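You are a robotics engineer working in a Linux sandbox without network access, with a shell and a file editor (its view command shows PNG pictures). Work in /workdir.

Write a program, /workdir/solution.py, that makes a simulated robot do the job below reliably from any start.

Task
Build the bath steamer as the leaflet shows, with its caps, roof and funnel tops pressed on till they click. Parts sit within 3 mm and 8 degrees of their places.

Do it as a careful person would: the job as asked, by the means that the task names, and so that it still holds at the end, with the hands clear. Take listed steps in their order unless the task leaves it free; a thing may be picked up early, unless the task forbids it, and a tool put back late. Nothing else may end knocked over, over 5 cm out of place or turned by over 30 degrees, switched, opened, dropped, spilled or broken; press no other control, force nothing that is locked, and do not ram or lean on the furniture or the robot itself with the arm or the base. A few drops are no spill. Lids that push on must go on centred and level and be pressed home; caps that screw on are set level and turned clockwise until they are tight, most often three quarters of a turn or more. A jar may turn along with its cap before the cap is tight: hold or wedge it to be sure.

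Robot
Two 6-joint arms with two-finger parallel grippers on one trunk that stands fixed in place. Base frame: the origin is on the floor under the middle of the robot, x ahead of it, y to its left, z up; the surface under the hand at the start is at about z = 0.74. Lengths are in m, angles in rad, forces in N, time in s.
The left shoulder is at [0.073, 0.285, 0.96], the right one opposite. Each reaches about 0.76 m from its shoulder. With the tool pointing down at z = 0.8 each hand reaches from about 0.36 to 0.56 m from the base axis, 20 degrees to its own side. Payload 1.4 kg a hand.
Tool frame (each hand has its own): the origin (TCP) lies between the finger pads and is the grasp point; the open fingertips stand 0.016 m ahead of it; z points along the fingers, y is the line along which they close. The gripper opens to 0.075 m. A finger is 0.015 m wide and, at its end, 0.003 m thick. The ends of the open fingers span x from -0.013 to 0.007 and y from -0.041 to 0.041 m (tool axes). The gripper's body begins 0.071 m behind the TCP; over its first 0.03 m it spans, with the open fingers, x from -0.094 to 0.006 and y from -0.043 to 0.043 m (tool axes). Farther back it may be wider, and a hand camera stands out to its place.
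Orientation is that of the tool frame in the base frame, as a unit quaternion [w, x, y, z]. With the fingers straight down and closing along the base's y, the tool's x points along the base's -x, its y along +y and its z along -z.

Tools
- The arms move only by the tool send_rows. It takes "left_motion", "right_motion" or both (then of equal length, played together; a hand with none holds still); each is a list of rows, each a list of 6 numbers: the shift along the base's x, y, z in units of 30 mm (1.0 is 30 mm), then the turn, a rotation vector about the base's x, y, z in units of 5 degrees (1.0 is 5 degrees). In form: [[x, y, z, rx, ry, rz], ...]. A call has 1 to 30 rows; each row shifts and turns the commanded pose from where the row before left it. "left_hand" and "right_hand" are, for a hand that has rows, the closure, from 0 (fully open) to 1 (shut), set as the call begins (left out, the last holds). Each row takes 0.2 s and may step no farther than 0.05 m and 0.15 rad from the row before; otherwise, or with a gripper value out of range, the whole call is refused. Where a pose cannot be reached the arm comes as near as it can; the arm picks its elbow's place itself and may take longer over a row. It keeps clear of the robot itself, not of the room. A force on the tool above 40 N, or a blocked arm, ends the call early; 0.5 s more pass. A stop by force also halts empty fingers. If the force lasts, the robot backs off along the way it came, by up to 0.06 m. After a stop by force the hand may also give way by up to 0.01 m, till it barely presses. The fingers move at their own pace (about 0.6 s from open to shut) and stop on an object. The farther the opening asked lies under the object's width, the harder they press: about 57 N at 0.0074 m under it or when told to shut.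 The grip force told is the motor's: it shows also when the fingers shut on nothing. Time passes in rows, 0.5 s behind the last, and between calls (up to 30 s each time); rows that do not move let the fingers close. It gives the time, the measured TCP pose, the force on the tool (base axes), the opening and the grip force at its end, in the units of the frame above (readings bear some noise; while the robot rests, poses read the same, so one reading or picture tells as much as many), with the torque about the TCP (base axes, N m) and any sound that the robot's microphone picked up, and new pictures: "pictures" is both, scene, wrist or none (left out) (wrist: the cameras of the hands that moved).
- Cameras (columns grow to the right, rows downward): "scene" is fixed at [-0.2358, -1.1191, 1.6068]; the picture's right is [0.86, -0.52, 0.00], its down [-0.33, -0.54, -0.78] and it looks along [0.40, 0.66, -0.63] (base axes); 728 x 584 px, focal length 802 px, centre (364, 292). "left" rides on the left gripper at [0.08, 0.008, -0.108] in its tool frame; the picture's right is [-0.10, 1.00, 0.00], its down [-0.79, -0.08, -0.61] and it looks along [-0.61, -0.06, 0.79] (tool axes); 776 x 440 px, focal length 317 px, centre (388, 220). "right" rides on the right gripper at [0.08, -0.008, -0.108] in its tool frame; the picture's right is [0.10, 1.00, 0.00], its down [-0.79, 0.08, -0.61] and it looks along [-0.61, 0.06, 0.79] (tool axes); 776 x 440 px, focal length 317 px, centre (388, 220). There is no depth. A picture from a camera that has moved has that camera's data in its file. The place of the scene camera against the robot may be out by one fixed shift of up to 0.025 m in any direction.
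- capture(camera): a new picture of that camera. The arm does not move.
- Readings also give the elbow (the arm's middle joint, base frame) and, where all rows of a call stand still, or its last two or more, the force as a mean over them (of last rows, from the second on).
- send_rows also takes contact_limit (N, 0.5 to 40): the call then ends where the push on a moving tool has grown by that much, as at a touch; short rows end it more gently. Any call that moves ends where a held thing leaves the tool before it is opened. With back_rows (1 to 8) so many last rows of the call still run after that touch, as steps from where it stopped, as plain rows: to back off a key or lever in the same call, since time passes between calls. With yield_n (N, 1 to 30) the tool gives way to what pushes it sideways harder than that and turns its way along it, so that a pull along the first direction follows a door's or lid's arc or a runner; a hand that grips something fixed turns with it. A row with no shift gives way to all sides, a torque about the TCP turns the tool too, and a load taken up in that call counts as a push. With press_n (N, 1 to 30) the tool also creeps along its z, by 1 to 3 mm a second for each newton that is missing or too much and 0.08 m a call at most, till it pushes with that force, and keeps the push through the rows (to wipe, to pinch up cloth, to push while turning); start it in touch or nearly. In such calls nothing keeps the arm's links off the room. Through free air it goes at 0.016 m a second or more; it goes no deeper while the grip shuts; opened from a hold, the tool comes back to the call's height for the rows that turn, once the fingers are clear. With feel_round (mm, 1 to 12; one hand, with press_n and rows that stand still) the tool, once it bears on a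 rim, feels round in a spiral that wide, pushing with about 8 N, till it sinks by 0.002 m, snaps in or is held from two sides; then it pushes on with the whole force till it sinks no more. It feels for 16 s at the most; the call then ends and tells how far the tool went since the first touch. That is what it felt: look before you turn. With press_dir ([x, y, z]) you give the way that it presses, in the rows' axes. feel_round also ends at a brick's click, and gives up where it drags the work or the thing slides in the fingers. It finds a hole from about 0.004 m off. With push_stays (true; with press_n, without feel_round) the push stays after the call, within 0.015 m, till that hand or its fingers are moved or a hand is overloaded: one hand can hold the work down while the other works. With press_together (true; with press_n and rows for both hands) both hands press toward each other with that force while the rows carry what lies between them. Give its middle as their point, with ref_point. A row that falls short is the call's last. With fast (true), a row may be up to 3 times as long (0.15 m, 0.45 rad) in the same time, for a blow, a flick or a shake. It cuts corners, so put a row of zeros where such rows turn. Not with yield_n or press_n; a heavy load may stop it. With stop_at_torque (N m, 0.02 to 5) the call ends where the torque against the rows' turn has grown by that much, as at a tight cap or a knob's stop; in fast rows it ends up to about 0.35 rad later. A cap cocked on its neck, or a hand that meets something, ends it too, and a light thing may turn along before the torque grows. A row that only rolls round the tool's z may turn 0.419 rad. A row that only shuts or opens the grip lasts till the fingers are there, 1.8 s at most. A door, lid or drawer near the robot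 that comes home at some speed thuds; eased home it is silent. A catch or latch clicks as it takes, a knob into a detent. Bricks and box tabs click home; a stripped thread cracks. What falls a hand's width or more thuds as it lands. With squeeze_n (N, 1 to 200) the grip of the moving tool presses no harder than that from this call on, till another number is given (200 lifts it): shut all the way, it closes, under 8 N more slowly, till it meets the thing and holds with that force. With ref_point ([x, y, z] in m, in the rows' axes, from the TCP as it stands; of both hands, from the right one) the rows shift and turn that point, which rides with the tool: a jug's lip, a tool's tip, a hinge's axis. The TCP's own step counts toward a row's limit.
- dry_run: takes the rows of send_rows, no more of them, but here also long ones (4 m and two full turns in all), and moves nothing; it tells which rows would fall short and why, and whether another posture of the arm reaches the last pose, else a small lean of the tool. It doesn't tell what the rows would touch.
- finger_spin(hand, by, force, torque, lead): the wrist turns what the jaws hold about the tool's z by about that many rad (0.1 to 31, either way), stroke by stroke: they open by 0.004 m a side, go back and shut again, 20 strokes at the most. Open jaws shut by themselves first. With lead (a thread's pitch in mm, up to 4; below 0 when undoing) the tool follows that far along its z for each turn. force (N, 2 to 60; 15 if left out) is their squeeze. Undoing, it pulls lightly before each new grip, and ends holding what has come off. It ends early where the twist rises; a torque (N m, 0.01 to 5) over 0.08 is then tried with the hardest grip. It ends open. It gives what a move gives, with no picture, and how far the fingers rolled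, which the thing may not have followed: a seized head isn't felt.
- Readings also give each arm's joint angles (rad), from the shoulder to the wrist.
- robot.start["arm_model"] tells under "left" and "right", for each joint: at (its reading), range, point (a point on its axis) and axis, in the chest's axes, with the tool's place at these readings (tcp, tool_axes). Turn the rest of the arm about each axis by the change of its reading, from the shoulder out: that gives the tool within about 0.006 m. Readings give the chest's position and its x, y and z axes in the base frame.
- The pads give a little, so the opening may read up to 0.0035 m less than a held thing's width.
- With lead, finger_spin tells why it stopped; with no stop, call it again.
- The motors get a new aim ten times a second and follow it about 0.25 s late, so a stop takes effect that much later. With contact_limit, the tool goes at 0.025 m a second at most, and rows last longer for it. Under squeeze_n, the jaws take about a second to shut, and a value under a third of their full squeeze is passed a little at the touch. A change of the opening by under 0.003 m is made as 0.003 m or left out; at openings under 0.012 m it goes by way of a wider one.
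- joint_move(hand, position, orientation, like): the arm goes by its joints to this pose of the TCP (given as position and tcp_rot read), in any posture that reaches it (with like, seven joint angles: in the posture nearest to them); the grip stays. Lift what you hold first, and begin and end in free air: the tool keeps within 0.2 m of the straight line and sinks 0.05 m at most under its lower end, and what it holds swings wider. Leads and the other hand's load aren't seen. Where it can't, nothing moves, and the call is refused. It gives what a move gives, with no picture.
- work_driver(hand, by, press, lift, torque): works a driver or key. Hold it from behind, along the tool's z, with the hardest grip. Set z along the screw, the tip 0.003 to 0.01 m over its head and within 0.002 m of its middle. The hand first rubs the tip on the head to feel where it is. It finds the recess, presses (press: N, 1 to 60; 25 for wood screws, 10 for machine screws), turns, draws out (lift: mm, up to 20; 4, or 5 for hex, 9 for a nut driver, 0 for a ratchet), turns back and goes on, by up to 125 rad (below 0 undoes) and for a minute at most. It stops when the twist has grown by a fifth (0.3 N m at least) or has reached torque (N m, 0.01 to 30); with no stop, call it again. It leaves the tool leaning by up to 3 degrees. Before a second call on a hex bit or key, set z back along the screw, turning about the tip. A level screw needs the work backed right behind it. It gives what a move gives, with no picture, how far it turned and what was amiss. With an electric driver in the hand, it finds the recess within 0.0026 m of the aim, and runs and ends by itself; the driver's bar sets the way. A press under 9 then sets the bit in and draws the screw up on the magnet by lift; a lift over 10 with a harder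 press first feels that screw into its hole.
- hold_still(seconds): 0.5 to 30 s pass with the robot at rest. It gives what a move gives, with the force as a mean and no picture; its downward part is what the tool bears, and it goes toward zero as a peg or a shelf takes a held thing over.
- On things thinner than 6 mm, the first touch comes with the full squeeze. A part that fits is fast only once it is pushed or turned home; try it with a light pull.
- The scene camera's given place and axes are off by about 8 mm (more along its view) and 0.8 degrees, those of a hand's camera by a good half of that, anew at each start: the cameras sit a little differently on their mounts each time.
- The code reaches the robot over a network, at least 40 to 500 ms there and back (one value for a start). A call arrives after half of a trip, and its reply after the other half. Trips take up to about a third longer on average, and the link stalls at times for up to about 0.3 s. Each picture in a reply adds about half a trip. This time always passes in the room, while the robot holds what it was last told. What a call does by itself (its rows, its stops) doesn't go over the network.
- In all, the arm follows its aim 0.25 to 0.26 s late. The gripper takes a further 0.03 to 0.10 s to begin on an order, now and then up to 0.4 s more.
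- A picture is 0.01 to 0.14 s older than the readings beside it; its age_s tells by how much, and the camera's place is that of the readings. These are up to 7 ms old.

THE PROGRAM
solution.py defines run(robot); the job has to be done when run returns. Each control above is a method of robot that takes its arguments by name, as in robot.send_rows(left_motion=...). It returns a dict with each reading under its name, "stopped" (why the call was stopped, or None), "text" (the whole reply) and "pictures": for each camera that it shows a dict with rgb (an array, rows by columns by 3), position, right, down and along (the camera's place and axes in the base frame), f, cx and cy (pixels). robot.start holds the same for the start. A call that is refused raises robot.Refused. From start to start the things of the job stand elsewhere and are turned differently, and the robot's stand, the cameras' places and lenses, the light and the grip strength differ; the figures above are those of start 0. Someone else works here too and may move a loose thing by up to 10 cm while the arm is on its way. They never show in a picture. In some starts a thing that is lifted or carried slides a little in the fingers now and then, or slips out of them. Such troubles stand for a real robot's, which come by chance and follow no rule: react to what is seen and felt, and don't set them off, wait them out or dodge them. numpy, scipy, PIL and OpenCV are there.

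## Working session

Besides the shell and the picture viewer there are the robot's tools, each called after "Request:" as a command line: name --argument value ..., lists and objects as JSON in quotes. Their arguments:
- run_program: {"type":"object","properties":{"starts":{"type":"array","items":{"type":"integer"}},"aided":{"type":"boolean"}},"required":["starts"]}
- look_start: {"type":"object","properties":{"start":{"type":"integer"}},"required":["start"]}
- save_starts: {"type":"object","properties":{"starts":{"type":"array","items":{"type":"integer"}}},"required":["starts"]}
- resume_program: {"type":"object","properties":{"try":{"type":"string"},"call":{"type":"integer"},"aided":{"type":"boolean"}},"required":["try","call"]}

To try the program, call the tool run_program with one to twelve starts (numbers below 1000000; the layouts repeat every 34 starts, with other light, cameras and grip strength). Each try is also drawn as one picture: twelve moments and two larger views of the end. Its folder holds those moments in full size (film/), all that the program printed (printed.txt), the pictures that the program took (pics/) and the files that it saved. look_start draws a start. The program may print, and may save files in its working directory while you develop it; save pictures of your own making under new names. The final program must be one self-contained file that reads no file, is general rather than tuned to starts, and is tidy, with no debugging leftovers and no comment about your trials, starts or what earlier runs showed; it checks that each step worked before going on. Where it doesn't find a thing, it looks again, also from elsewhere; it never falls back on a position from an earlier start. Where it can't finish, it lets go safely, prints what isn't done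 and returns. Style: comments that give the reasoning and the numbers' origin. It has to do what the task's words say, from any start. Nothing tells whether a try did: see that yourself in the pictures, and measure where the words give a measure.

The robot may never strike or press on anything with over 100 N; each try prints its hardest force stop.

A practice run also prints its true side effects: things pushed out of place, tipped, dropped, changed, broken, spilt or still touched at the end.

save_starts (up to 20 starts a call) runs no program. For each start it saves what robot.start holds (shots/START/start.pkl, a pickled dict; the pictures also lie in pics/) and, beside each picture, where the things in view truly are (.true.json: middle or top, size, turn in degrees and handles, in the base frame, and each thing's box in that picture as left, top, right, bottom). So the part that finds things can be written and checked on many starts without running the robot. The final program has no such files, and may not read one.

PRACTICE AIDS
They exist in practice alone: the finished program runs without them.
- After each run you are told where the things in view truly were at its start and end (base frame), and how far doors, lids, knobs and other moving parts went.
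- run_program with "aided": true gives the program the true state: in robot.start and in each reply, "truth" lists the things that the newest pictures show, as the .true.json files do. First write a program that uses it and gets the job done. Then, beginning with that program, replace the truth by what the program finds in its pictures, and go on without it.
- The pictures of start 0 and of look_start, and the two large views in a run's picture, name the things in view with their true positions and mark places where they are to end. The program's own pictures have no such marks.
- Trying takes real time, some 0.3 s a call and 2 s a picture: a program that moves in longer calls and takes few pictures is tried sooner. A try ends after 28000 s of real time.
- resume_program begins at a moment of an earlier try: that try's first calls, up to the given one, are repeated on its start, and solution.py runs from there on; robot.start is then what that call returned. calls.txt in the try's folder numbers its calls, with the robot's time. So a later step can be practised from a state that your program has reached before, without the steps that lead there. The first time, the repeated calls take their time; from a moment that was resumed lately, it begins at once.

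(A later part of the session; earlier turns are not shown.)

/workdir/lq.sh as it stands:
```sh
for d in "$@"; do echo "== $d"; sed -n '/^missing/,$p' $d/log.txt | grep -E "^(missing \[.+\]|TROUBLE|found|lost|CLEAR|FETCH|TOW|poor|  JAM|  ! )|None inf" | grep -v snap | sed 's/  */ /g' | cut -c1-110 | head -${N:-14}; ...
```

Request:
run_program --starts '[84,85,86,87,88,89,90,91,92,93,94,95]'

```text
start 84: the program ran to its end; ended at 1140 s after 507 calls; force stops 0; side effects: none; picture: runs/033_start84/film.png
truly, at the start (base frame, m): steamer hull middle [0.378, -0.199, 0.806], turned -92.0 degrees; paddle wheel middle [0.63, 0.162, 0.766], turned 13.0 degrees; saloon middle [0.485, 0.192, 0.755], turned -84.0 degrees; upper deck middle [0.314, 0.19, 0.753], turned -23.0 degrees; wheelhouse middle [0.225, -0.039, 0.757], turned -68.0 degrees; lifebuoy middle [0.38, 0.072, 0.745], turned -120.0 degrees; red funnel ring middle [0.22, -0.434, 0.748], turned -74.0 degrees; blue funnel ring middle [0.312, -0.537, 0.748], turned -91.0 degrees; white funnel ring middle [0.475, -0.345, 0.748], turned 127.0 degrees; white funnel ring middle [0.566, -0.397, 0.748], turned -96.0 degrees; blue funnel ring middle [0.208, -0.358, 0.748], turned -74.0 degrees; red funnel ring middle [0.525, -0.256, 0.748], turned 152.0 degrees; toy captain middle [0.277, -0.313, 0.763], turned -88.0 degrees; toy sailor middle [0.364, -0.512, 0.763], turned -60.0 degrees; mast middle [0.435, -0.569, 0.788], turned 28.0 degrees; bearing cap middle [0.318, 0.029, 0.746], turned -37.0 degrees
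truly, at the end (base frame, m): steamer hull middle [0.378, -0.198, 0.806], turned -92.0 degrees; paddle wheel middle [0.384, -0.048, 0.78], turned -92.0 degrees; saloon middle [0.379, -0.171, 0.791], turned -92.0 degrees; upper deck middle [0.379, -0.174, 0.819], turned -92.0 degrees; wheelhouse middle [0.376, -0.238, 0.832], turned 168.0 degrees; lifebuoy middle [0.381, -0.107, 0.82], turned 32.0 degrees; white funnel ring middle [0.378, -0.195, 0.839], turned 5.0 degrees; toy captain middle [0.351, -0.29, 0.799], turned -41.0 degrees; toy sailor middle [0.397, -0.292, 0.799], turned 77.0 degrees; mast middle [0.373, -0.322, 0.824], turned -92.0 degrees; bearing cap middle [0.421, -0.049, 0.792], turned -171.0 degrees

start 85: the program ran to its end; ended at 1121 s after 533 calls; force stops 0; side effects: none; picture: runs/033_start85/film.png
truly, at the start (base frame, m): steamer hull middle [0.402, -0.071, 0.806], turned -89.0 degrees; paddle wheel middle [0.421, 0.229, 0.766], turned 38.0 degrees; saloon middle [0.57, 0.153, 0.755], turned -115.0 degrees; upper deck middle [0.244, 0.055, 0.753], turned -94.0 degrees; wheelhouse middle [0.293, -0.164, 0.757], turned -93.0 degrees; lifebuoy middle [0.44, -0.313, 0.745], turned 101.0 degrees; red funnel ring middle [0.195, -0.441, 0.748], turned 130.0 degrees; blue funnel ring middle [0.225, -0.175, 0.748], turned 94.0 degrees; white funnel ring middle [0.501, -0.072, 0.748], turned 64.0 degrees; white funnel ring middle [0.511, -0.483, 0.748], turned -116.0 degrees; blue funnel ring middle [0.308, -0.563, 0.748], turned -33.0 degrees; red funnel ring middle [0.369, -0.3, 0.748], turned -97.0 degrees; toy captain middle [0.225, -0.119, 0.763], turned -25.0 degrees; toy sailor middle [0.376, -0.552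, 0.763], turned -17.0 degrees; mast middle [0.387, -0.417, 0.788], turned -156.0 degrees; bearing cap middle [0.299, 0.267, 0.746], turned -19.0 degrees
truly, at the end (base frame, m): steamer hull middle [0.402, -0.071, 0.806], turned -90.0 degrees; paddle wheel middle [0.401, 0.08, 0.78], turned -90.0 degrees; saloon middle [0.402, -0.042, 0.791], turned -90.0 degrees; upper deck middle [0.402, -0.045, 0.819], turned -90.0 degrees; wheelhouse middle [0.401, -0.108, 0.832], turned 73.0 degrees; lifebuoy middle [0.402, 0.022, 0.82], turned 72.0 degrees; red funnel ring middle [0.401, -0.067, 0.855], turned 46.0 degrees; blue funnel ring middle [0.402, -0.018, 0.855], turned 126.0 degrees; white funnel ring middle [0.402, -0.017, 0.839], turned 3.0 degrees; white funnel ring middle [0.402, -0.067, 0.839], turned 92.0 degrees; blue funnel ring middle [0.401, -0.067, 0.823], turned 144.0 degrees; red funnel ring middle [0.402, -0.017, 0.823], turned 45.0 degrees; toy captain middle [0.378, -0.163, 0.799], turned 166.0 degrees; toy sailor middle [0.425, -0.163, 0.799], turned -61.0 degrees; mast middle [0.402, -0.194, 0.824], turned -89.0 degrees; bearing cap middle [0.439, 0.08, 0.792], turned -98.0 degrees

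start 86: the program ran to its end; ended at 954 s after 492 calls; force stops 0; side effects: none; picture: runs/033_start86/film.png
truly, at the start (base frame, m): steamer hull middle [0.456, -0.143, 0.806], turned -88.0 degrees; paddle wheel middle [0.341, 0.165, 0.766], turned 168.0 degrees; saloon middle [0.481, 0.14, 0.755], turned 96.0 degrees; upper deck middle [0.502, 0.323, 0.753], turned 11.0 degrees; wheelhouse middle [0.573, -0.15, 0.757], turned -174.0 degrees; lifebuoy middle [0.31, -0.024, 0.745], turned -86.0 degrees; red funnel ring middle [0.368, -0.471, 0.748], turned 164.0 degrees; blue funnel ring middle [0.618, -0.218, 0.748], turned -39.0 degrees; white funnel ring middle [0.6, -0.319, 0.748], turned -169.0 degrees; white funnel ring middle [0.599, -0.526, 0.748], turned 150.0 degrees; blue funnel ring middle [0.476, -0.377, 0.748], turned -125.0 degrees; red funnel ring middle [0.464, -0.492, 0.748], turned 122.0 degrees; toy captain middle [0.363, -0.036, 0.763], turned -119.0 degrees; toy sailor middle [0.412, -0.433, 0.763], turned -91.0 degrees; mast middle [0.259, -0.395, 0.788], turned 68.0 degrees; bearing cap middle [0.41, 0.235, 0.746], turned -87.0 degrees
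truly, at the end (base frame, m): steamer hull middle [0.454, -0.145, 0.806], turned -91.0 degrees; paddle wheel middle [0.455, 0.006, 0.78], turned 90.0 degrees; saloon middle [0.455, -0.117, 0.791], turned 89.0 degrees; upper deck middle [0.454, -0.12, 0.819], turned -92.0 degrees; wheelhouse middle [0.452, -0.183, 0.832], turned -98.0 degrees; lifebuoy middle [0.457, -0.053, 0.82], turned -69.0 degrees; red funnel ring middle [0.455, -0.091, 0.823], turned -42.0 degrees; blue funnel ring middle [0.454, -0.091, 0.855], turned -98.0 degrees; white funnel ring middle [0.455, -0.092, 0.839], turned -116.0 degrees; white funnel ring middle [0.454, -0.141, 0.839], turned -140.0 degrees; blue funnel ring middle [0.454, -0.141, 0.823], turned -53.0 degrees; red funnel ring middle [0.454, -0.141, 0.855], turned 70.0 degrees; toy captain middle [0.43, -0.237, 0.799], turned 174.0 degrees; toy sailor middle [0.477, -0.238, 0.799], turned -139.0 degrees; mast middle [0.453, -0.268, 0.824], turned -88.0 degrees; bearing cap middle [0.418, 0.006, 0.792], turned 96.0 degrees
Setback: the mast isn't where it was.

start 87: the program ran to its end; ended at 1211 s after 568 calls; force stops 0; side effects: none; picture: runs/033_start87/film.png
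truly, at the start (base frame, m): steamer hull middle [0.503, -0.108, 0.806], turned -90.0 degrees; paddle wheel middle [0.725, 0.226, 0.766], turned -147.0 degrees; saloon middle [0.654, 0.038, 0.755], turned 76.0 degrees; upper deck middle [0.403, 0.271, 0.753], turned -90.0 degrees; wheelhouse middle [0.527, 0.172, 0.757], turned 101.0 degrees; lifebuoy middle [0.328, -0.132, 0.745], turned -69.0 degrees; red funnel ring middle [0.527, -0.413, 0.748], turned -115.0 degrees; blue funnel ring middle [0.669, -0.193, 0.748], turned -63.0 degrees; white funnel ring middle [0.318, -0.28, 0.748], turned -33.0 degrees; white funnel ring middle [0.665, -0.269, 0.748], turned -86.0 degrees; blue funnel ring middle [0.37, -0.201, 0.748], turned -41.0 degrees; red funnel ring middle [0.617, -0.086, 0.748], turned -157.0 degrees; toy captain middle [0.398, -0.407, 0.763], turned 102.0 degrees; toy sailor middle [0.374, 0.048, 0.763], turned -138.0 degrees; mast middle [0.58, -0.406, 0.788], turned -180.0 degrees; bearing cap middle [0.583, 0.257, 0.746], turned -119.0 degrees
truly, at the end (base frame, m): steamer hull middle [0.505, -0.11, 0.806], turned -91.0 degrees; paddle wheel middle [0.509, 0.041, 0.78], turned 89.0 degrees; saloon middle [0.506, -0.082, 0.791], turned 89.0 degrees; upper deck middle [0.505, -0.085, 0.819], turned -92.0 degrees; wheelhouse middle [0.503, -0.147, 0.832], turned 114.0 degrees; lifebuoy middle [0.506, -0.018, 0.82], turned -106.0 degrees; red funnel ring middle [0.506, -0.056, 0.823], turned -84.0 degrees; blue funnel ring middle [0.506, -0.056, 0.855], turned -39.0 degrees; white funnel ring middle [0.506, -0.056, 0.839], turned -69.0 degrees; white funnel ring middle [0.504, -0.106, 0.839], turned -73.0 degrees; blue funnel ring middle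 [0.504, -0.106, 0.823], turned 60.0 degrees; red funnel ring middle [0.504, -0.106, 0.855], turned 171.0 degrees; toy sailor middle [0.526, -0.202, 0.799], turned 133.0 degrees; mast middle [0.501, -0.232, 0.824], turned -90.0 degrees; bearing cap middle [0.471, 0.042, 0.792], turned -113.0 degrees; bearing cap middle [0.547, 0.04, 0.792], turned 91.0 degrees

start 88: the program ran to its end; ended at 1069 s after 540 calls; force stops 0; side effects: none; picture: runs/033_start88/film.png
truly, at the start (base frame, m): steamer hull middle [0.503, -0.158, 0.806], turned -90.0 degrees; paddle wheel middle [0.651, 0.106, 0.766], turned -1.0 degrees; saloon middle [0.646, 0.257, 0.755], turned 59.0 degrees; upper deck middle [0.382, 0.178, 0.753], turned -124.0 degrees; wheelhouse middle [0.348, -0.175, 0.757], turned 57.0 degrees; lifebuoy middle [0.396, -0.325, 0.745], turned -54.0 degrees; red funnel ring middle [0.341, -0.477, 0.748], turned 69.0 degrees; blue funnel ring middle [0.43, -0.579, 0.748], turned -156.0 degrees; white funnel ring middle [0.355, -0.589, 0.748], turned 74.0 degrees; white funnel ring middle [0.479, -0.419, 0.748], turned 37.0 degrees; blue funnel ring middle [0.376, -0.115, 0.748], turned -46.0 degrees; red funnel ring middle [0.607, -0.299, 0.748], turned -109.0 degrees; toy captain middle [0.634, -0.254, 0.763], turned -61.0 degrees; toy sailor middle [0.549, -0.388, 0.763], turned 131.0 degrees; mast middle [0.454, -0.524, 0.788], turned 34.0 degrees; bearing cap middle [0.317, -0.074, 0.746], turned -78.0 degrees
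truly, at the end (base frame, m): steamer hull middle [0.496, -0.155, 0.806], turned -95.0 degrees; paddle wheel middle [0.509, -0.005, 0.78], turned -95.0 degrees; saloon middle [0.499, -0.127, 0.791], turned -95.0 degrees; upper deck middle [0.499, -0.129, 0.819], turned -95.0 degrees; wheelhouse middle [0.494, -0.192, 0.832], turned -148.0 degrees; lifebuoy middle [0.505, -0.063, 0.82], turned 39.0 degrees; red funnel ring middle [0.501, -0.101, 0.823], turned -97.0 degrees; blue funnel ring middle [0.501, -0.101, 0.855], turned 93.0 degrees; white funnel ring middle [0.5, -0.102, 0.839], turned 25.0 degrees; white funnel ring middle [0.496, -0.151, 0.839], turned 153.0 degrees; blue funnel ring middle [0.497, -0.151, 0.823], turned 62.0 degrees; red funnel ring middle [0.496, -0.151, 0.855], turned -176.0 degrees; toy captain middle [0.466, -0.245, 0.799], turned -132.0 degrees; toy sailor middle [0.511, -0.249, 0.799], turned -107.0 degrees; mast middle [0.486, -0.278, 0.824], turned -94.0 degrees; bearing cap middle [0.471, -0.001, 0.792], turned -53.0 degrees
Setback: the funnel top isn't where it was.

start 89: the program ran to its end; ended at 1532 s after 663 calls; force stops 0; side effects: none; picture: runs/033_start89/film.png
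truly, at the start (base frame, m): steamer hull middle [0.476, -0.102, 0.806], turned -107.0 degrees; paddle wheel middle [0.607, 0.264, 0.766], turned 15.0 degrees; saloon middle [0.732, 0.291, 0.755], turned -101.0 degrees; upper deck middle [0.652, 0.042, 0.753], turned 98.0 degrees; wheelhouse middle [0.347, 0.401, 0.757], turned 72.0 degrees; lifebuoy middle [0.37, 0.106, 0.745], turned 160.0 degrees; red funnel ring middle [0.589, -0.319, 0.748], turned 171.0 degrees; blue funnel ring middle [0.33, -0.228, 0.748], turned 74.0 degrees; white funnel ring middle [0.403, -0.396, 0.748], turned 40.0 degrees; white funnel ring middle [0.43, -0.491, 0.748], turned -62.0 degrees; blue funnel ring middle [0.672, -0.098, 0.748], turned -158.0 degrees; red funnel ring middle [0.648, -0.191, 0.748], turned -79.0 degrees; toy captain middle [0.604, -0.165, 0.763], turned -6.0 degrees; toy sailor middle [0.48, -0.303, 0.763], turned -61.0 degrees; mast middle [0.342, -0.152, 0.788], turned 101.0 degrees; bearing cap middle [0.52, 0.296, 0.746], turned -162.0 degrees
truly, at the end (base frame, m): steamer hull middle [0.476, -0.095, 0.806], turned -110.0 degrees; paddle wheel middle [0.529, 0.047, 0.78], turned -110.0 degrees; saloon middle [0.486, -0.068, 0.791], turned 70.0 degrees; upper deck middle [0.485, -0.071, 0.819], turned -111.0 degrees; wheelhouse middle [0.462, -0.13, 0.832], turned 68.0 degrees; lifebuoy middle [0.509, -0.01, 0.82], turned 21.0 degrees; red funnel ring middle [0.495, -0.045, 0.823], turned -71.0 degrees; blue funnel ring middle [0.477, -0.092, 0.823], turned -6.0 degrees; white funnel ring middle [0.477, -0.092, 0.839], turned -146.0 degrees; white funnel ring middle [0.495, -0.045, 0.839], turned -91.0 degrees; blue funnel ring middle [0.495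, -0.045, 0.855], turned -148.0 degrees; red funnel ring middle [0.477, -0.092, 0.855], turned -111.0 degrees; toy captain middle [0.423, -0.173, 0.799], turned -115.0 degrees; toy sailor middle [0.466, -0.189, 0.799], turned 46.0 degrees; mast middle [0.434, -0.211, 0.824], turned -109.0 degrees; bearing cap middle [0.564, 0.034, 0.792], turned -101.0 degrees

start 90: the program ran to its end; ended at 1324 s after 564 calls; force stops 0; side effects: none; picture: runs/033_start90/film.png
truly, at the start (base frame, m): steamer hull middle [0.469, 0.015, 0.806], turned -82.0 degrees; paddle wheel middle [0.308, 0.244, 0.766], turned -161.0 degrees; saloon middle [0.31, -0.017, 0.755], turned -101.0 degrees; upper deck middle [0.333, 0.446, 0.753], turned 136.0 degrees; wheelhouse middle [0.334, 0.145, 0.757], turned 87.0 degrees; lifebuoy middle [0.4, -0.346, 0.745], turned -53.0 degrees; red funnel ring middle [0.273, -0.186, 0.748], turned 0.0 degrees; blue funnel ring middle [0.299, -0.139, 0.748], turned 118.0 degrees; white funnel ring middle [0.531, -0.47, 0.748], turned -136.0 degrees; white funnel ring middle [0.339, -0.462, 0.748], turned -170.0 degrees; blue funnel ring middle [0.323, -0.532, 0.748], turned -126.0 degrees; red funnel ring middle [0.599, -0.085, 0.748], turned -168.0 degrees; toy captain middle [0.522, -0.284, 0.763], turned 7.0 degrees; toy sailor middle [0.453, -0.246, 0.763], turned -54.0 degrees; mast middle [0.588, -0.277, 0.788], turned -97.0 degrees; bearing cap middle [0.421, 0.269, 0.746], turned -116.0 degrees
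truly, at the end (base frame, m): steamer hull middle [0.47, 0.015, 0.806], turned -83.0 degrees; paddle wheel middle [0.451, 0.164, 0.78], turned 97.0 degrees; saloon middle [0.467, 0.042, 0.791], turned -82.0 degrees; upper deck middle [0.467, 0.04, 0.819], turned -81.0 degrees; wheelhouse middle [0.477, -0.024, 0.832], turned 135.0 degrees; lifebuoy middle [0.456, 0.105, 0.82], turned -166.0 degrees; red funnel ring middle [0.463, 0.068, 0.823], turned 41.0 degrees; blue funnel ring middle [0.47, 0.018, 0.823], turned -138.0 degrees; white funnel ring middle [0.47, 0.018, 0.839], turned -115.0 degrees; white funnel ring middle [0.463, 0.067, 0.839], turned -9.0 degrees; blue funnel ring middle [0.463, 0.067, 0.855], turned 9.0 degrees; red funnel ring middle [0.469, 0.018, 0.855], turned 135.0 degrees; toy captain middle [0.46, -0.08, 0.799], turned 56.0 degrees; toy sailor middle [0.505, -0.074, 0.799], turned 59.0 degrees; mast middle [0.486, -0.107, 0.824], turned -84.0 degrees; bearing cap middle [0.488, 0.169, 0.792], turned 8.0 degrees

start 91: the program ran to its end; ended at 1366 s after 654 calls; force stops 0; side effects: none; picture: runs/033_start91/film.png
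truly, at the start (base frame, m): steamer hull middle [0.614, -0.051, 0.806], turned -69.0 degrees; paddle wheel middle [0.555, 0.263, 0.766], turned -162.0 degrees; saloon middle [0.655, 0.225, 0.755], turned -89.0 degrees; upper deck middle [0.438, 0.297, 0.753], turned -81.0 degrees; wheelhouse middle [0.38, 0.117, 0.757], turned -122.0 degrees; lifebuoy middle [0.453, -0.332, 0.745], turned 34.0 degrees; red funnel ring middle [0.467, -0.041, 0.748], turned -165.0 degrees; white funnel ring middle [0.556, -0.38, 0.748], turned 141.0 degrees; white funnel ring middle [0.371, -0.095, 0.748], turned 46.0 degrees; blue funnel ring middle [0.527, -0.558, 0.748], turned 102.0 degrees; red funnel ring middle [0.537, -0.447, 0.748], turned -131.0 degrees; toy sailor middle [0.666, -0.299, 0.763], turned -153.0 degrees; mast middle [0.765, -0.331, 0.788], turned -104.0 degrees; bearing cap middle [0.712, 0.339, 0.746], turned -56.0 degrees; bearing cap middle [0.579, 0.392, 0.746], turned -49.0 degrees; wheelhouse roof middle [0.465, 0.151, 0.747], turned 26.0 degrees
truly, at the end (base frame, m): steamer hull middle [0.481, -0.103, 0.806], turned -75.0 degrees; paddle wheel middle [0.441, 0.043, 0.78], turned 105.0 degrees; saloon middle [0.474, -0.077, 0.791], turned 105.0 degrees; upper deck middle [0.474, -0.079, 0.819], turned -74.0 degrees; wheelhouse middle [0.492, -0.14, 0.832], turned -88.0 degrees; lifebuoy middle [0.457, -0.014, 0.82], turned 50.0 degrees; red funnel ring middle [0.467, -0.052, 0.823], turned 149.0 degrees; blue funnel ring middle [0.48, -0.1, 0.823], turned 0.0 degrees; white funnel ring middle [0.48, -0.1, 0.839], turned 87.0 degrees; white funnel ring middle [0.467, -0.052, 0.839], turned 89.0 degrees; blue funnel ring middle [0.467, -0.052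, 0.855], turned -135.0 degrees; red funnel ring middle [0.48, -0.1, 0.855], turned -16.0 degrees; toy captain middle [0.483, -0.198, 0.799], turned 111.0 degrees; toy sailor middle [0.528, -0.186, 0.799], turned 89.0 degrees; mast middle [0.514, -0.221, 0.824], turned -73.0 degrees; bearing cap middle [0.404, 0.032, 0.792], turned -35.0 degrees

start 92: the program ran to its end; ended at 1064 s after 578 calls; force stops 0; side effects: none; picture: runs/033_start92/film.png
truly, at the start (base frame, m): steamer hull middle [0.503, -0.158, 0.806], turned -90.0 degrees; paddle wheel middle [0.4, 0.275, 0.766], turned 13.0 degrees; saloon middle [0.634, 0.043, 0.755], turned -58.0 degrees; upper deck middle [0.371, 0.115, 0.753], turned 94.0 degrees; wheelhouse middle [0.408, -0.073, 0.757], turned 140.0 degrees; lifebuoy middle [0.407, -0.246, 0.745], turned 59.0 degrees; red funnel ring middle [0.514, -0.449, 0.748], turned 13.0 degrees; blue funnel ring middle [0.629, -0.305, 0.748], turned 177.0 degrees; white funnel ring middle [0.589, -0.192, 0.748], turned -27.0 degrees; white funnel ring middle [0.606, -0.395, 0.748], turned 40.0 degrees; blue funnel ring middle [0.408, -0.135, 0.748], turned -114.0 degrees; red funnel ring middle [0.671, -0.369, 0.748], turned 171.0 degrees; toy captain middle [0.44, -0.498, 0.763], turned 53.0 degrees; toy sailor middle [0.391, -0.338, 0.763], turned -154.0 degrees; mast middle [0.332, -0.266, 0.788], turned -83.0 degrees; bearing cap middle [0.592, 0.219, 0.746], turned 71.0 degrees
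truly, at the end (base frame, m): steamer hull middle [0.496, -0.156, 0.806], turned -95.0 degrees; paddle wheel middle [0.511, -0.007, 0.78], turned -95.0 degrees; saloon middle [0.499, -0.129, 0.791], turned -95.0 degrees; upper deck middle [0.498, -0.131, 0.819], turned -94.0 degrees; wheelhouse middle [0.495, -0.194, 0.832], turned -70.0 degrees; lifebuoy middle [0.504, -0.066, 0.82], turned 143.0 degrees; red funnel ring middle [0.501, -0.103, 0.823], turned -21.0 degrees; blue funnel ring middle [0.501, -0.103, 0.855], turned 124.0 degrees; white funnel ring middle [0.501, -0.103, 0.839], turned -80.0 degrees; white funnel ring middle [0.497, -0.153, 0.839], turned 13.0 degrees; blue funnel ring middle [0.496, -0.153, 0.823], turned -70.0 degrees; red funnel ring middle [0.497, -0.153, 0.855], turned -151.0 degrees; toy captain middle [0.464, -0.247, 0.799], turned -69.0 degrees; toy sailor middle [0.509, -0.25, 0.799], turned 140.0 degrees; mast middle [0.484, -0.279, 0.824], turned -93.0 degrees; bearing cap middle [0.472, -0.002, 0.792], turned 112.0 degrees
Setback: the blue ring isn't where it was.

start 93: the program ran to its end; ended at 1336 s after 605 calls; force stops 0; side effects: none; picture: runs/033_start93/film.png
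truly, at the start (base frame, m): steamer hull middle [0.469, -0.156, 0.806], turned 92.0 degrees; paddle wheel middle [0.577, 0.363, 0.766], turned -77.0 degrees; saloon middle [0.589, 0.138, 0.755], turned -67.0 degrees; upper deck middle [0.463, 0.229, 0.753], turned -96.0 degrees; wheelhouse middle [0.442, 0.051, 0.757], turned 134.0 degrees; lifebuoy middle [0.405, -0.48, 0.745], turned -39.0 degrees; red funnel ring middle [0.375, -0.404, 0.748], turned 158.0 degrees; blue funnel ring middle [0.581, -0.324, 0.748], turned -40.0 degrees; white funnel ring middle [0.688, -0.389, 0.748], turned -138.0 degrees; white funnel ring middle [0.652, -0.437, 0.748], turned -98.0 degrees; blue funnel ring middle [0.341, -0.151, 0.748], turned 33.0 degrees; red funnel ring middle [0.457, -0.366, 0.748], turned -6.0 degrees; toy captain middle [0.606, -0.271, 0.763], turned -37.0 degrees; toy sailor middle [0.377, -0.204, 0.763], turned -42.0 degrees; mast middle [0.523, -0.481, 0.788], turned -117.0 degrees; bearing cap middle [0.382, 0.171, 0.746], turned -101.0 degrees
truly, at the end (base frame, m): steamer hull middle [0.465, -0.156, 0.806], turned 94.0 degrees; paddle wheel middle [0.477, -0.307, 0.78], turned -86.0 degrees; saloon middle [0.468, -0.183, 0.791], turned -86.0 degrees; upper deck middle [0.467, -0.181, 0.819], turned 95.0 degrees; wheelhouse middle [0.462, -0.118, 0.832], turned 111.0 degrees; lifebuoy middle [0.473, -0.248, 0.82], turned -127.0 degrees; red funnel ring middle [0.465, -0.16, 0.855], turned 90.0 degrees; blue funnel ring middle [0.469, -0.21, 0.855], turned 55.0 degrees; white funnel ring middle [0.465, -0.16, 0.839], turned -120.0 degrees; white funnel ring middle [0.469, -0.209, 0.839], turned -83.0 degrees; blue funnel ring middle [0.465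, -0.16, 0.823], turned 128.0 degrees; red funnel ring middle [0.469, -0.21, 0.823], turned 151.0 degrees; toy captain middle [0.48, -0.063, 0.799], turned -143.0 degrees; toy sailor middle [0.435, -0.066, 0.799], turned -162.0 degrees; mast middle [0.456, -0.034, 0.824], turned 92.0 degrees; bearing cap middle [0.514, -0.304, 0.792], turned -168.0 degrees

start 94: the program ran to its end; ended at 1264 s after 652 calls; force stops 0; side effects: none; picture: runs/033_start94/film.png
truly, at the start (base frame, m): steamer hull middle [0.578, -0.116, 0.806], turned 47.0 degrees; paddle wheel middle [0.584, 0.149, 0.766], turned 141.0 degrees; saloon middle [0.644, 0.328, 0.755], turned 128.0 degrees; upper deck middle [0.435, 0.203, 0.753], turned -94.0 degrees; wheelhouse middle [0.378, -0.1, 0.757], turned -62.0 degrees; lifebuoy middle [0.354, 0.134, 0.745], turned 170.0 degrees; red funnel ring middle [0.438, -0.407, 0.748], turned -121.0 degrees; blue funnel ring middle [0.622, -0.472, 0.748], turned 17.0 degrees; white funnel ring middle [0.584, -0.412, 0.748], turned -45.0 degrees; white funnel ring middle [0.755, -0.392, 0.748], turned -123.0 degrees; blue funnel ring middle [0.361, -0.184, 0.748], turned 150.0 degrees; red funnel ring middle [0.368, -0.374, 0.748], turned -114.0 degrees; toy captain middle [0.526, -0.471, 0.763], turned -87.0 degrees; toy sailor middle [0.575, -0.315, 0.763], turned -162.0 degrees; mast middle [0.463, -0.333, 0.788], turned 135.0 degrees; bearing cap middle [0.526, 0.33, 0.746], turned -146.0 degrees
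truly, at the end (base frame, m): steamer hull middle [0.437, -0.089, 0.806], turned 76.0 degrees; paddle wheel middle [0.401, -0.237, 0.78], turned -104.0 degrees; saloon middle [0.43, -0.116, 0.791], turned -105.0 degrees; upper deck middle [0.431, -0.112, 0.819], turned 75.0 degrees; wheelhouse middle [0.448, -0.051, 0.832], turned -39.0 degrees; lifebuoy middle [0.415, -0.176, 0.82], turned -133.0 degrees; red funnel ring middle [0.436, -0.092, 0.855], turned -165.0 degrees; blue funnel ring middle [0.424, -0.141, 0.855], turned 46.0 degrees; white funnel ring middle [0.424, -0.14, 0.839], turned 29.0 degrees; white funnel ring middle [0.436, -0.092, 0.839], turned -105.0 degrees; red funnel ring middle [0.424, -0.14, 0.823], turned -151.0 degrees; toy captain middle [0.482, -0.006, 0.799], turned 121.0 degrees; toy sailor middle [0.438, 0.005, 0.799], turned -125.0 degrees; mast middle [0.468, 0.03, 0.824], turned 76.0 degrees; bearing cap middle [0.363, -0.226, 0.792], turned 177.0 degrees; bearing cap middle [0.437, -0.245, 0.792], turned 19.0 degrees

start 95: the program ran to its end; ended at 1052 s after 513 calls; force stops 0; side effects: none; picture: runs/033_start95/film.png
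truly, at the start (base frame, m): steamer hull middle [0.426, -0.25, 0.806], turned -92.0 degrees; paddle wheel middle [0.43, 0.014, 0.766], turned -82.0 degrees; saloon middle [0.57, 0.161, 0.755], turned -64.0 degrees; upper deck middle [0.288, -0.103, 0.753], turned 111.0 degrees; wheelhouse middle [0.287, 0.113, 0.757], turned -84.0 degrees; lifebuoy middle [0.642, -0.198, 0.745], turned 125.0 degrees; red funnel ring middle [0.492, -0.553, 0.748], turned -137.0 degrees; blue funnel ring middle [0.281, -0.334, 0.748], turned 113.0 degrees; white funnel ring middle [0.515, -0.197, 0.748], turned 43.0 degrees; white funnel ring middle [0.397, -0.474, 0.748], turned -119.0 degrees; blue funnel ring middle [0.48, -0.464, 0.748], turned 141.0 degrees; red funnel ring middle [0.327, -0.572, 0.748], turned -151.0 degrees; toy captain middle [0.343, -0.479, 0.763], turned -2.0 degrees; toy sailor middle [0.332, -0.256, 0.763], turned 142.0 degrees; mast middle [0.435, -0.576, 0.788], turned 133.0 degrees; bearing cap middle [0.311, 0.029, 0.746], turned -49.0 degrees
truly, at the end (base frame, m): steamer hull middle [0.426, -0.25, 0.806], turned -92.0 degrees; paddle wheel middle [0.432, -0.099, 0.78], turned -92.0 degrees; saloon middle [0.427, -0.222, 0.791], turned 87.0 degrees; upper deck middle [0.427, -0.225, 0.819], turned -94.0 degrees; wheelhouse middle [0.422, -0.289, 0.832], turned 26.0 degrees; lifebuoy middle [0.431, -0.159, 0.82], turned 37.0 degrees; red funnel ring middle [0.425, -0.247, 0.855], turned 59.0 degrees; blue funnel ring middle [0.428, -0.197, 0.855], turned -30.0 degrees; white funnel ring middle [0.425, -0.247, 0.839], turned 177.0 degrees; white funnel ring middle [0.428, -0.197, 0.839], turned -174.0 degrees; red funnel ring middle [0.428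, -0.197, 0.823], turned -48.0 degrees; toy captain middle [0.4, -0.341, 0.799], turned -53.0 degrees; toy sailor middle [0.445, -0.344, 0.799], turned 62.0 degrees; mast middle [0.42, -0.374, 0.824], turned -92.0 degrees; bearing cap middle [0.47, -0.101, 0.792], turned -90.0 degrees; bearing cap middle [0.394, -0.098, 0.792], turned -151.0 degrees
```

```bash
cd /workdir && ./lq.sh runs/033_* | head -150; for d in runs/033_*; do echo $d $(grep -c snap $d/log.txt); done | tr '\n' ';'
```

```text
== runs/033_start84
== runs/033_start85
missing [red ring]
found red ring 0.73 [ 189.8 -441.4 740. ] 1.00
== runs/033_start86
TROUBLE 387 the mast isn't where it was
== runs/033_start87
saloon None inf False call 90 
CLEAR None inf
FETCH saloon 5.29
== runs/033_start88
 JAM 119
lost funnel top
found funnel top 0.85 [ 396.3 -288.1 740. ] 1.00
lost funnel top
TROUBLE 350 the funnel top isn't where it was
found funnel top 0.86 [ 396.3 -287.9 740. ] 1.00
== runs/033_start89
saloon None inf False call 92 
CLEAR None inf
FETCH saloon 3.23
deck None inf False call 163 
CLEAR None inf
FETCH deck 2.97
 JAM 513
 JAM 635
 JAM 644
== runs/033_start90
 JAM 248
== runs/033_start91
lost saloon
found saloon 0.80 [576.2 261.1 740. ] 1.00
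TOW roof 11.96 2.87 [28, 28]
== runs/033_start92
 JAM 115
lost blue ring
found blue ring 0.76 [ 401. -208.1 740. ] 1.00
lost blue ring
TROUBLE 206 the blue ring isn't where it was
found blue ring 0.76 [ 398.7 -205. 740. ] 1.00
 JAM 399
 JAM 430
 JAM 443
 JAM 477
== runs/033_start93
== runs/033_start94
TOW mast 13.50 4.65 [50, 50]
== runs/033_start95
runs/033_start84 5;runs/033_start85 5;runs/033_start86 5;runs/033_start87 5;runs/033_start88 5;runs/033_start89 5;runs/033_start90 5;runs/033_start91 5;runs/033_start92 5;runs/033_start93 5;runs/033_start94 5;runs/033_start95 5;
```

```bash
cd /workdir && for n in 115 399 430 443 477; do grep -B9 -A12 "JAM $n" runs/033_start92/log.txt | grep -v "deck votes" | cut -c1-110; echo ......; done | head -130; grep mount runs/033_start92/log.txt
```

```text
  at [ 0.4  0.7  0.  -0.   0.3  0.2] [-3.   0.9  0.5]
  width 51.60 52.00 [0.2 0.8 0. ]
  hold 0.79 [ 1.1 -0.3 -1.5 -0.4 -0.  -0.2]
  hold 0.76 [ 0.   0.  -0.1 -0.1 -0.  -0. ]
  resettle [-0.2  0.9 -1.5] [ 3.1 -2.1 -0.8]
  h 97.80 [ 0.  -0.9 -0.9] [ 5.5 -2.5  0.4]
  h 95.30 [ 0.4 -1.5  1. ] [ 5.3 -2.6  1.2]
  h 92.80 [ 0.7 -2.   3.2] [ 3.6 -0.5  2.6]
  h 89.80 [ 0.4 -2.   5.4] [-1.9  1.   1.6]
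  JAM 115
  hold 0.78 [-0.  0.  0. -0.  0.  0.]
  hold 0.75 [ 0.  0. -0. -0.  0. -0.]
  resettle [-0.4  0.7 -2.6] [ 4.1 -2.3 -0.4]
  h 97.80 [-0.1  0.5 -0.7] [ 5.1 -2.7 -0.9]
  h 95.30 [-0.2 -0.  -0.1] [ 1.7 -0.2 -0.3]
  h 92.80 [-0.9  0.1  1.1] [ 3.  -1.4  0.1]
  h 89.80 [-0.8  0.   1.6] [ 2.  -0.1 -0.1]
  h 5.00 [-0.2  1.   3. ] [-0.7 -0.4  0.3]
  h -3.00 [-1.  -0.1  3.3] [-0.8  0.6  0.6]
  hold 0.80 [ 0.  0. -0.  0. -0.  0.]
  sits [ 0.8 -1.8  0.2  0.   0.1 -0. ] 0
deck left 2.96 False call 135 [8, 8]
......
  sits [ 0.1  0.4  0.6  0.  -0.  -0.1] 0
wheelhouse right 0.39 True call 382 [15, 15]
  at [ 0.7 -0.5 -0.4  0.1  0.4  0.2] [-0.8 -1.5  0.4]
  width 34.80 36.00 [-2.1 -1.3  0.8]
  hold 0.87 [-2.3 -0.  -0.5 -0.2 -0.1  0. ]
  hold 0.89 [ 0.1  0.  -0.1 -0.1 -0.1  0. ]
  h 11.90 [-0.4 -0.   1.5] [-1.5 -0.7  3.4]
  h 9.40 [-0.5  0.1  3.6] [-0.3 -0.7  5. ]
  h 6.90 [-0.5  0.2  5.7] [ 0.3 -0.4 10.6]
  JAM 399
  hold 0.85 [-0.1 -0.   0.1 -0.1 -0.   0. ]
  hold 0.89 [ 0.1  0.  -0.1  0.  -0.1 -0. ]
  h 11.90 [-0.5 -0.6  1.5] [0.2 0.5 4.8]
  h 9.40 [-0.7 -0.3  3.4] [ 1.2 -2.   8.8]
  h 6.90 [0.3 1.6 0.7] [-0.3  0.3  0.3]
  h 3.90 [-0.1  1.6 -0.3] [ 0.7 -0.1  0.7]
  h -3.00 [0.2 1.7 4.2] [1.5 0.2 8.3]
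  hold 0.86 [-0.1  0.   0.1 -0.  -0.1  0. ]
  sits [ 0.7 -0.1  0.1  0.   0.1 -0.7] 0
roof right 0.96 True call 414 [15, 15]
  at [-0.2  0.1  0.  -0.1  0.2  0.1] [-1.9 -1.3  4. ]
  width 40.60 41.80 [-2.1 -0.9  6.1]
......
roof right 0.96 True call 414 [15, 15]
  at [-0.2  0.1  0.  -0.1  0.2  0.1] [-1.9 -1.3  4. ]
  width 40.60 41.80 [-2.1 -0.9  6.1]
  hold 0.88 [-1.9  0.  -0.8  0.  -0.6 -0. ]
  look 423 saloon:0.14
  hold 0.91 [ 0.  -0.  -0.1  0.   0.  -0. ]
  h 7.60 [-0.3 -1.1  0.1] [-0.5 -0.7  2. ]
  h 5.10 [-0.7 -0.1  1.9] [ 1.9 -0.3  8.7]
  h 2.60 [-1.   0.6  4. ] [ 0.5 -0.4 10.9]
  JAM 430
  hold 0.90 [ 0.   0.  -0.1  0.  -0.2 -0. ]
  hold 0.88 [-0.  -0.   0.   0.   0.1 -0. ]
  resettle [-1.  -0.9  1. ] [-0.8 -0.2  0.7]
  h 7.60 [0.1 0.1 0.1] [-3.  -2.1  0.5]
  h 5.10 [-0.1  0.3  2.2] [1.5 0.7 6.4]
  h 2.60 [-0.1  0.8  3.7] [-0.9 -0.7  9.6]
  JAM 443
  hold 0.90 [ 0.   0.  -0.   0.  -0.2 -0. ]
  look 445 saloon:0.36
  hold 0.90 [-0.1  0.   0.1  0.   0.  -0. ]
  h 7.60 [ 0.2 -0.3 -0.1] [-0.5  0.   0.3]
  h 5.10 [-0.2  0.4  0.1] [ 1.4 -0.5  0.9]
......
  h 5.10 [-0.7 -0.1  1.9] [ 1.9 -0.3  8.7]
  h 2.60 [-1.   0.6  4. ] [ 0.5 -0.4 10.9]
  JAM 430
  hold 0.90 [ 0.   0.  -0.1  0.  -0.2 -0. ]
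  hold 0.88 [-0.  -0.   0.   0.   0.1 -0. ]
  resettle [-1.  -0.9  1. ] [-0.8 -0.2  0.7]
  h 7.60 [0.1 0.1 0.1] [-3.  -2.1  0.5]
  h 5.10 [-0.1  0.3  2.2] [1.5 0.7 6.4]
  h 2.60 [-0.1  0.8  3.7] [-0.9 -0.7  9.6]
  JAM 443
  hold 0.90 [ 0.   0.  -0.   0.  -0.2 -0. ]
  look 445 saloon:0.36
  hold 0.90 [-0.1  0.   0.1  0.   0.  -0. ]
  h 7.60 [ 0.2 -0.3 -0.1] [-0.5  0.   0.3]
  h 5.10 [-0.2  0.4  0.1] [ 1.4 -0.5  0.9]
  h 2.60 [-0.5  0.1  0. ] [-3.7 -0.5  0.8]
  h 0.00 [-0.7  0.4  2.1] [ 2.4 -0.9  8.1]
  p -2.00 [-0.6  0.   4. ] [1.4 0.  8.3] [-0.1 -0.2  0. ]
  p -4.00 [-0.9  0.6  5.3] [ 0.5 -0.6 12.5] [ 0.1 -0.4  0.1]
  p -6.00 [-0.6  0.2  6.8] [-3.3 -0.3 12.4] [-0.1  0.2  0.2]
  p -8.00 [-0.2 -0.3  8.3] [-0.8 -0.8 17.2] [ 0.  -0.3 -0.2]
  ! 458 {'heard': 'snap'}
......
  sits [ 0.1  1.2  0.3  0.1 -0.   0. ] 0
mast right 0.68 True call 461 [15, 15]
  at [-0.9  0.2  0.4 -0.2 -0.1  0.2] [ 0.4 -0.9  1. ]
  width 18.50 19.60 [-1.1 -0.4  1.3]
  hold 0.74 [-3.   0.  -0.7  0.3 -0.3  0.5]
  hold 0.75 [ 0.2  0.1 -0.4  0.2 -0.   0.8]
  h 10.10 [ 0.  -0.3  1.2] [-2.5 -0.6  3. ]
  h 7.60 [ 0.  -0.4  3.3] [-2.2  1.   6.5]
  h 5.10 [ 0.1 -0.2  5. ] [-0.5  0.5 11.3]
  JAM 477
  hold 0.76 [ 0.1  0.  -0.3 -0.  -0.1  0.1]
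  hold 0.75 [ 0.1  0.  -0.1  0.2 -0.   0.7]
  h 10.10 [0.5 0.1 0.4] [-2.9 -0.6 -0.7]
  h 7.60 [0.7 0.4 0.6] [-0.1  0.9  1.2]
  h 5.10 [0.2 0.8 0.6] [1.2 0.1 0. ]
  h 2.10 [ 0.2  0.5 -0.2] [-3.2 -0.4  2.3]
  h -3.00 [0.  0.5 4. ] [-0.7 -1.   9.1]
  hold 0.65 [ 0.2  0.  -0.1 -0.3 -0.  -0.7]
  sits [ 0.3 -0.1 -0.  -0.  -0.1  0.8] 0
inspect mast [-0.1 -0.1 -0.3  0.1 -0.   1.8] 0
lifebuoy right 3.86 True call 496 [22, 22]
  at [-0.9 -0.4  0.5 -0.   0.1  0.1] [-2.4 -0.6  4.9]
......
mount [-4.8  5.7 -2.8 -0.1  0.2  0.4] [-92.  188.5 189.2 189.1 189.1 189.1   1.8 -36.3 -34.9]
mount [-3.2  0.7 -2.2 -0.2 -0.2 -0.1] [-99.7 -96.  143.1 143.3 142.9 143.2 -21.2 -28.5 -53. ]
```

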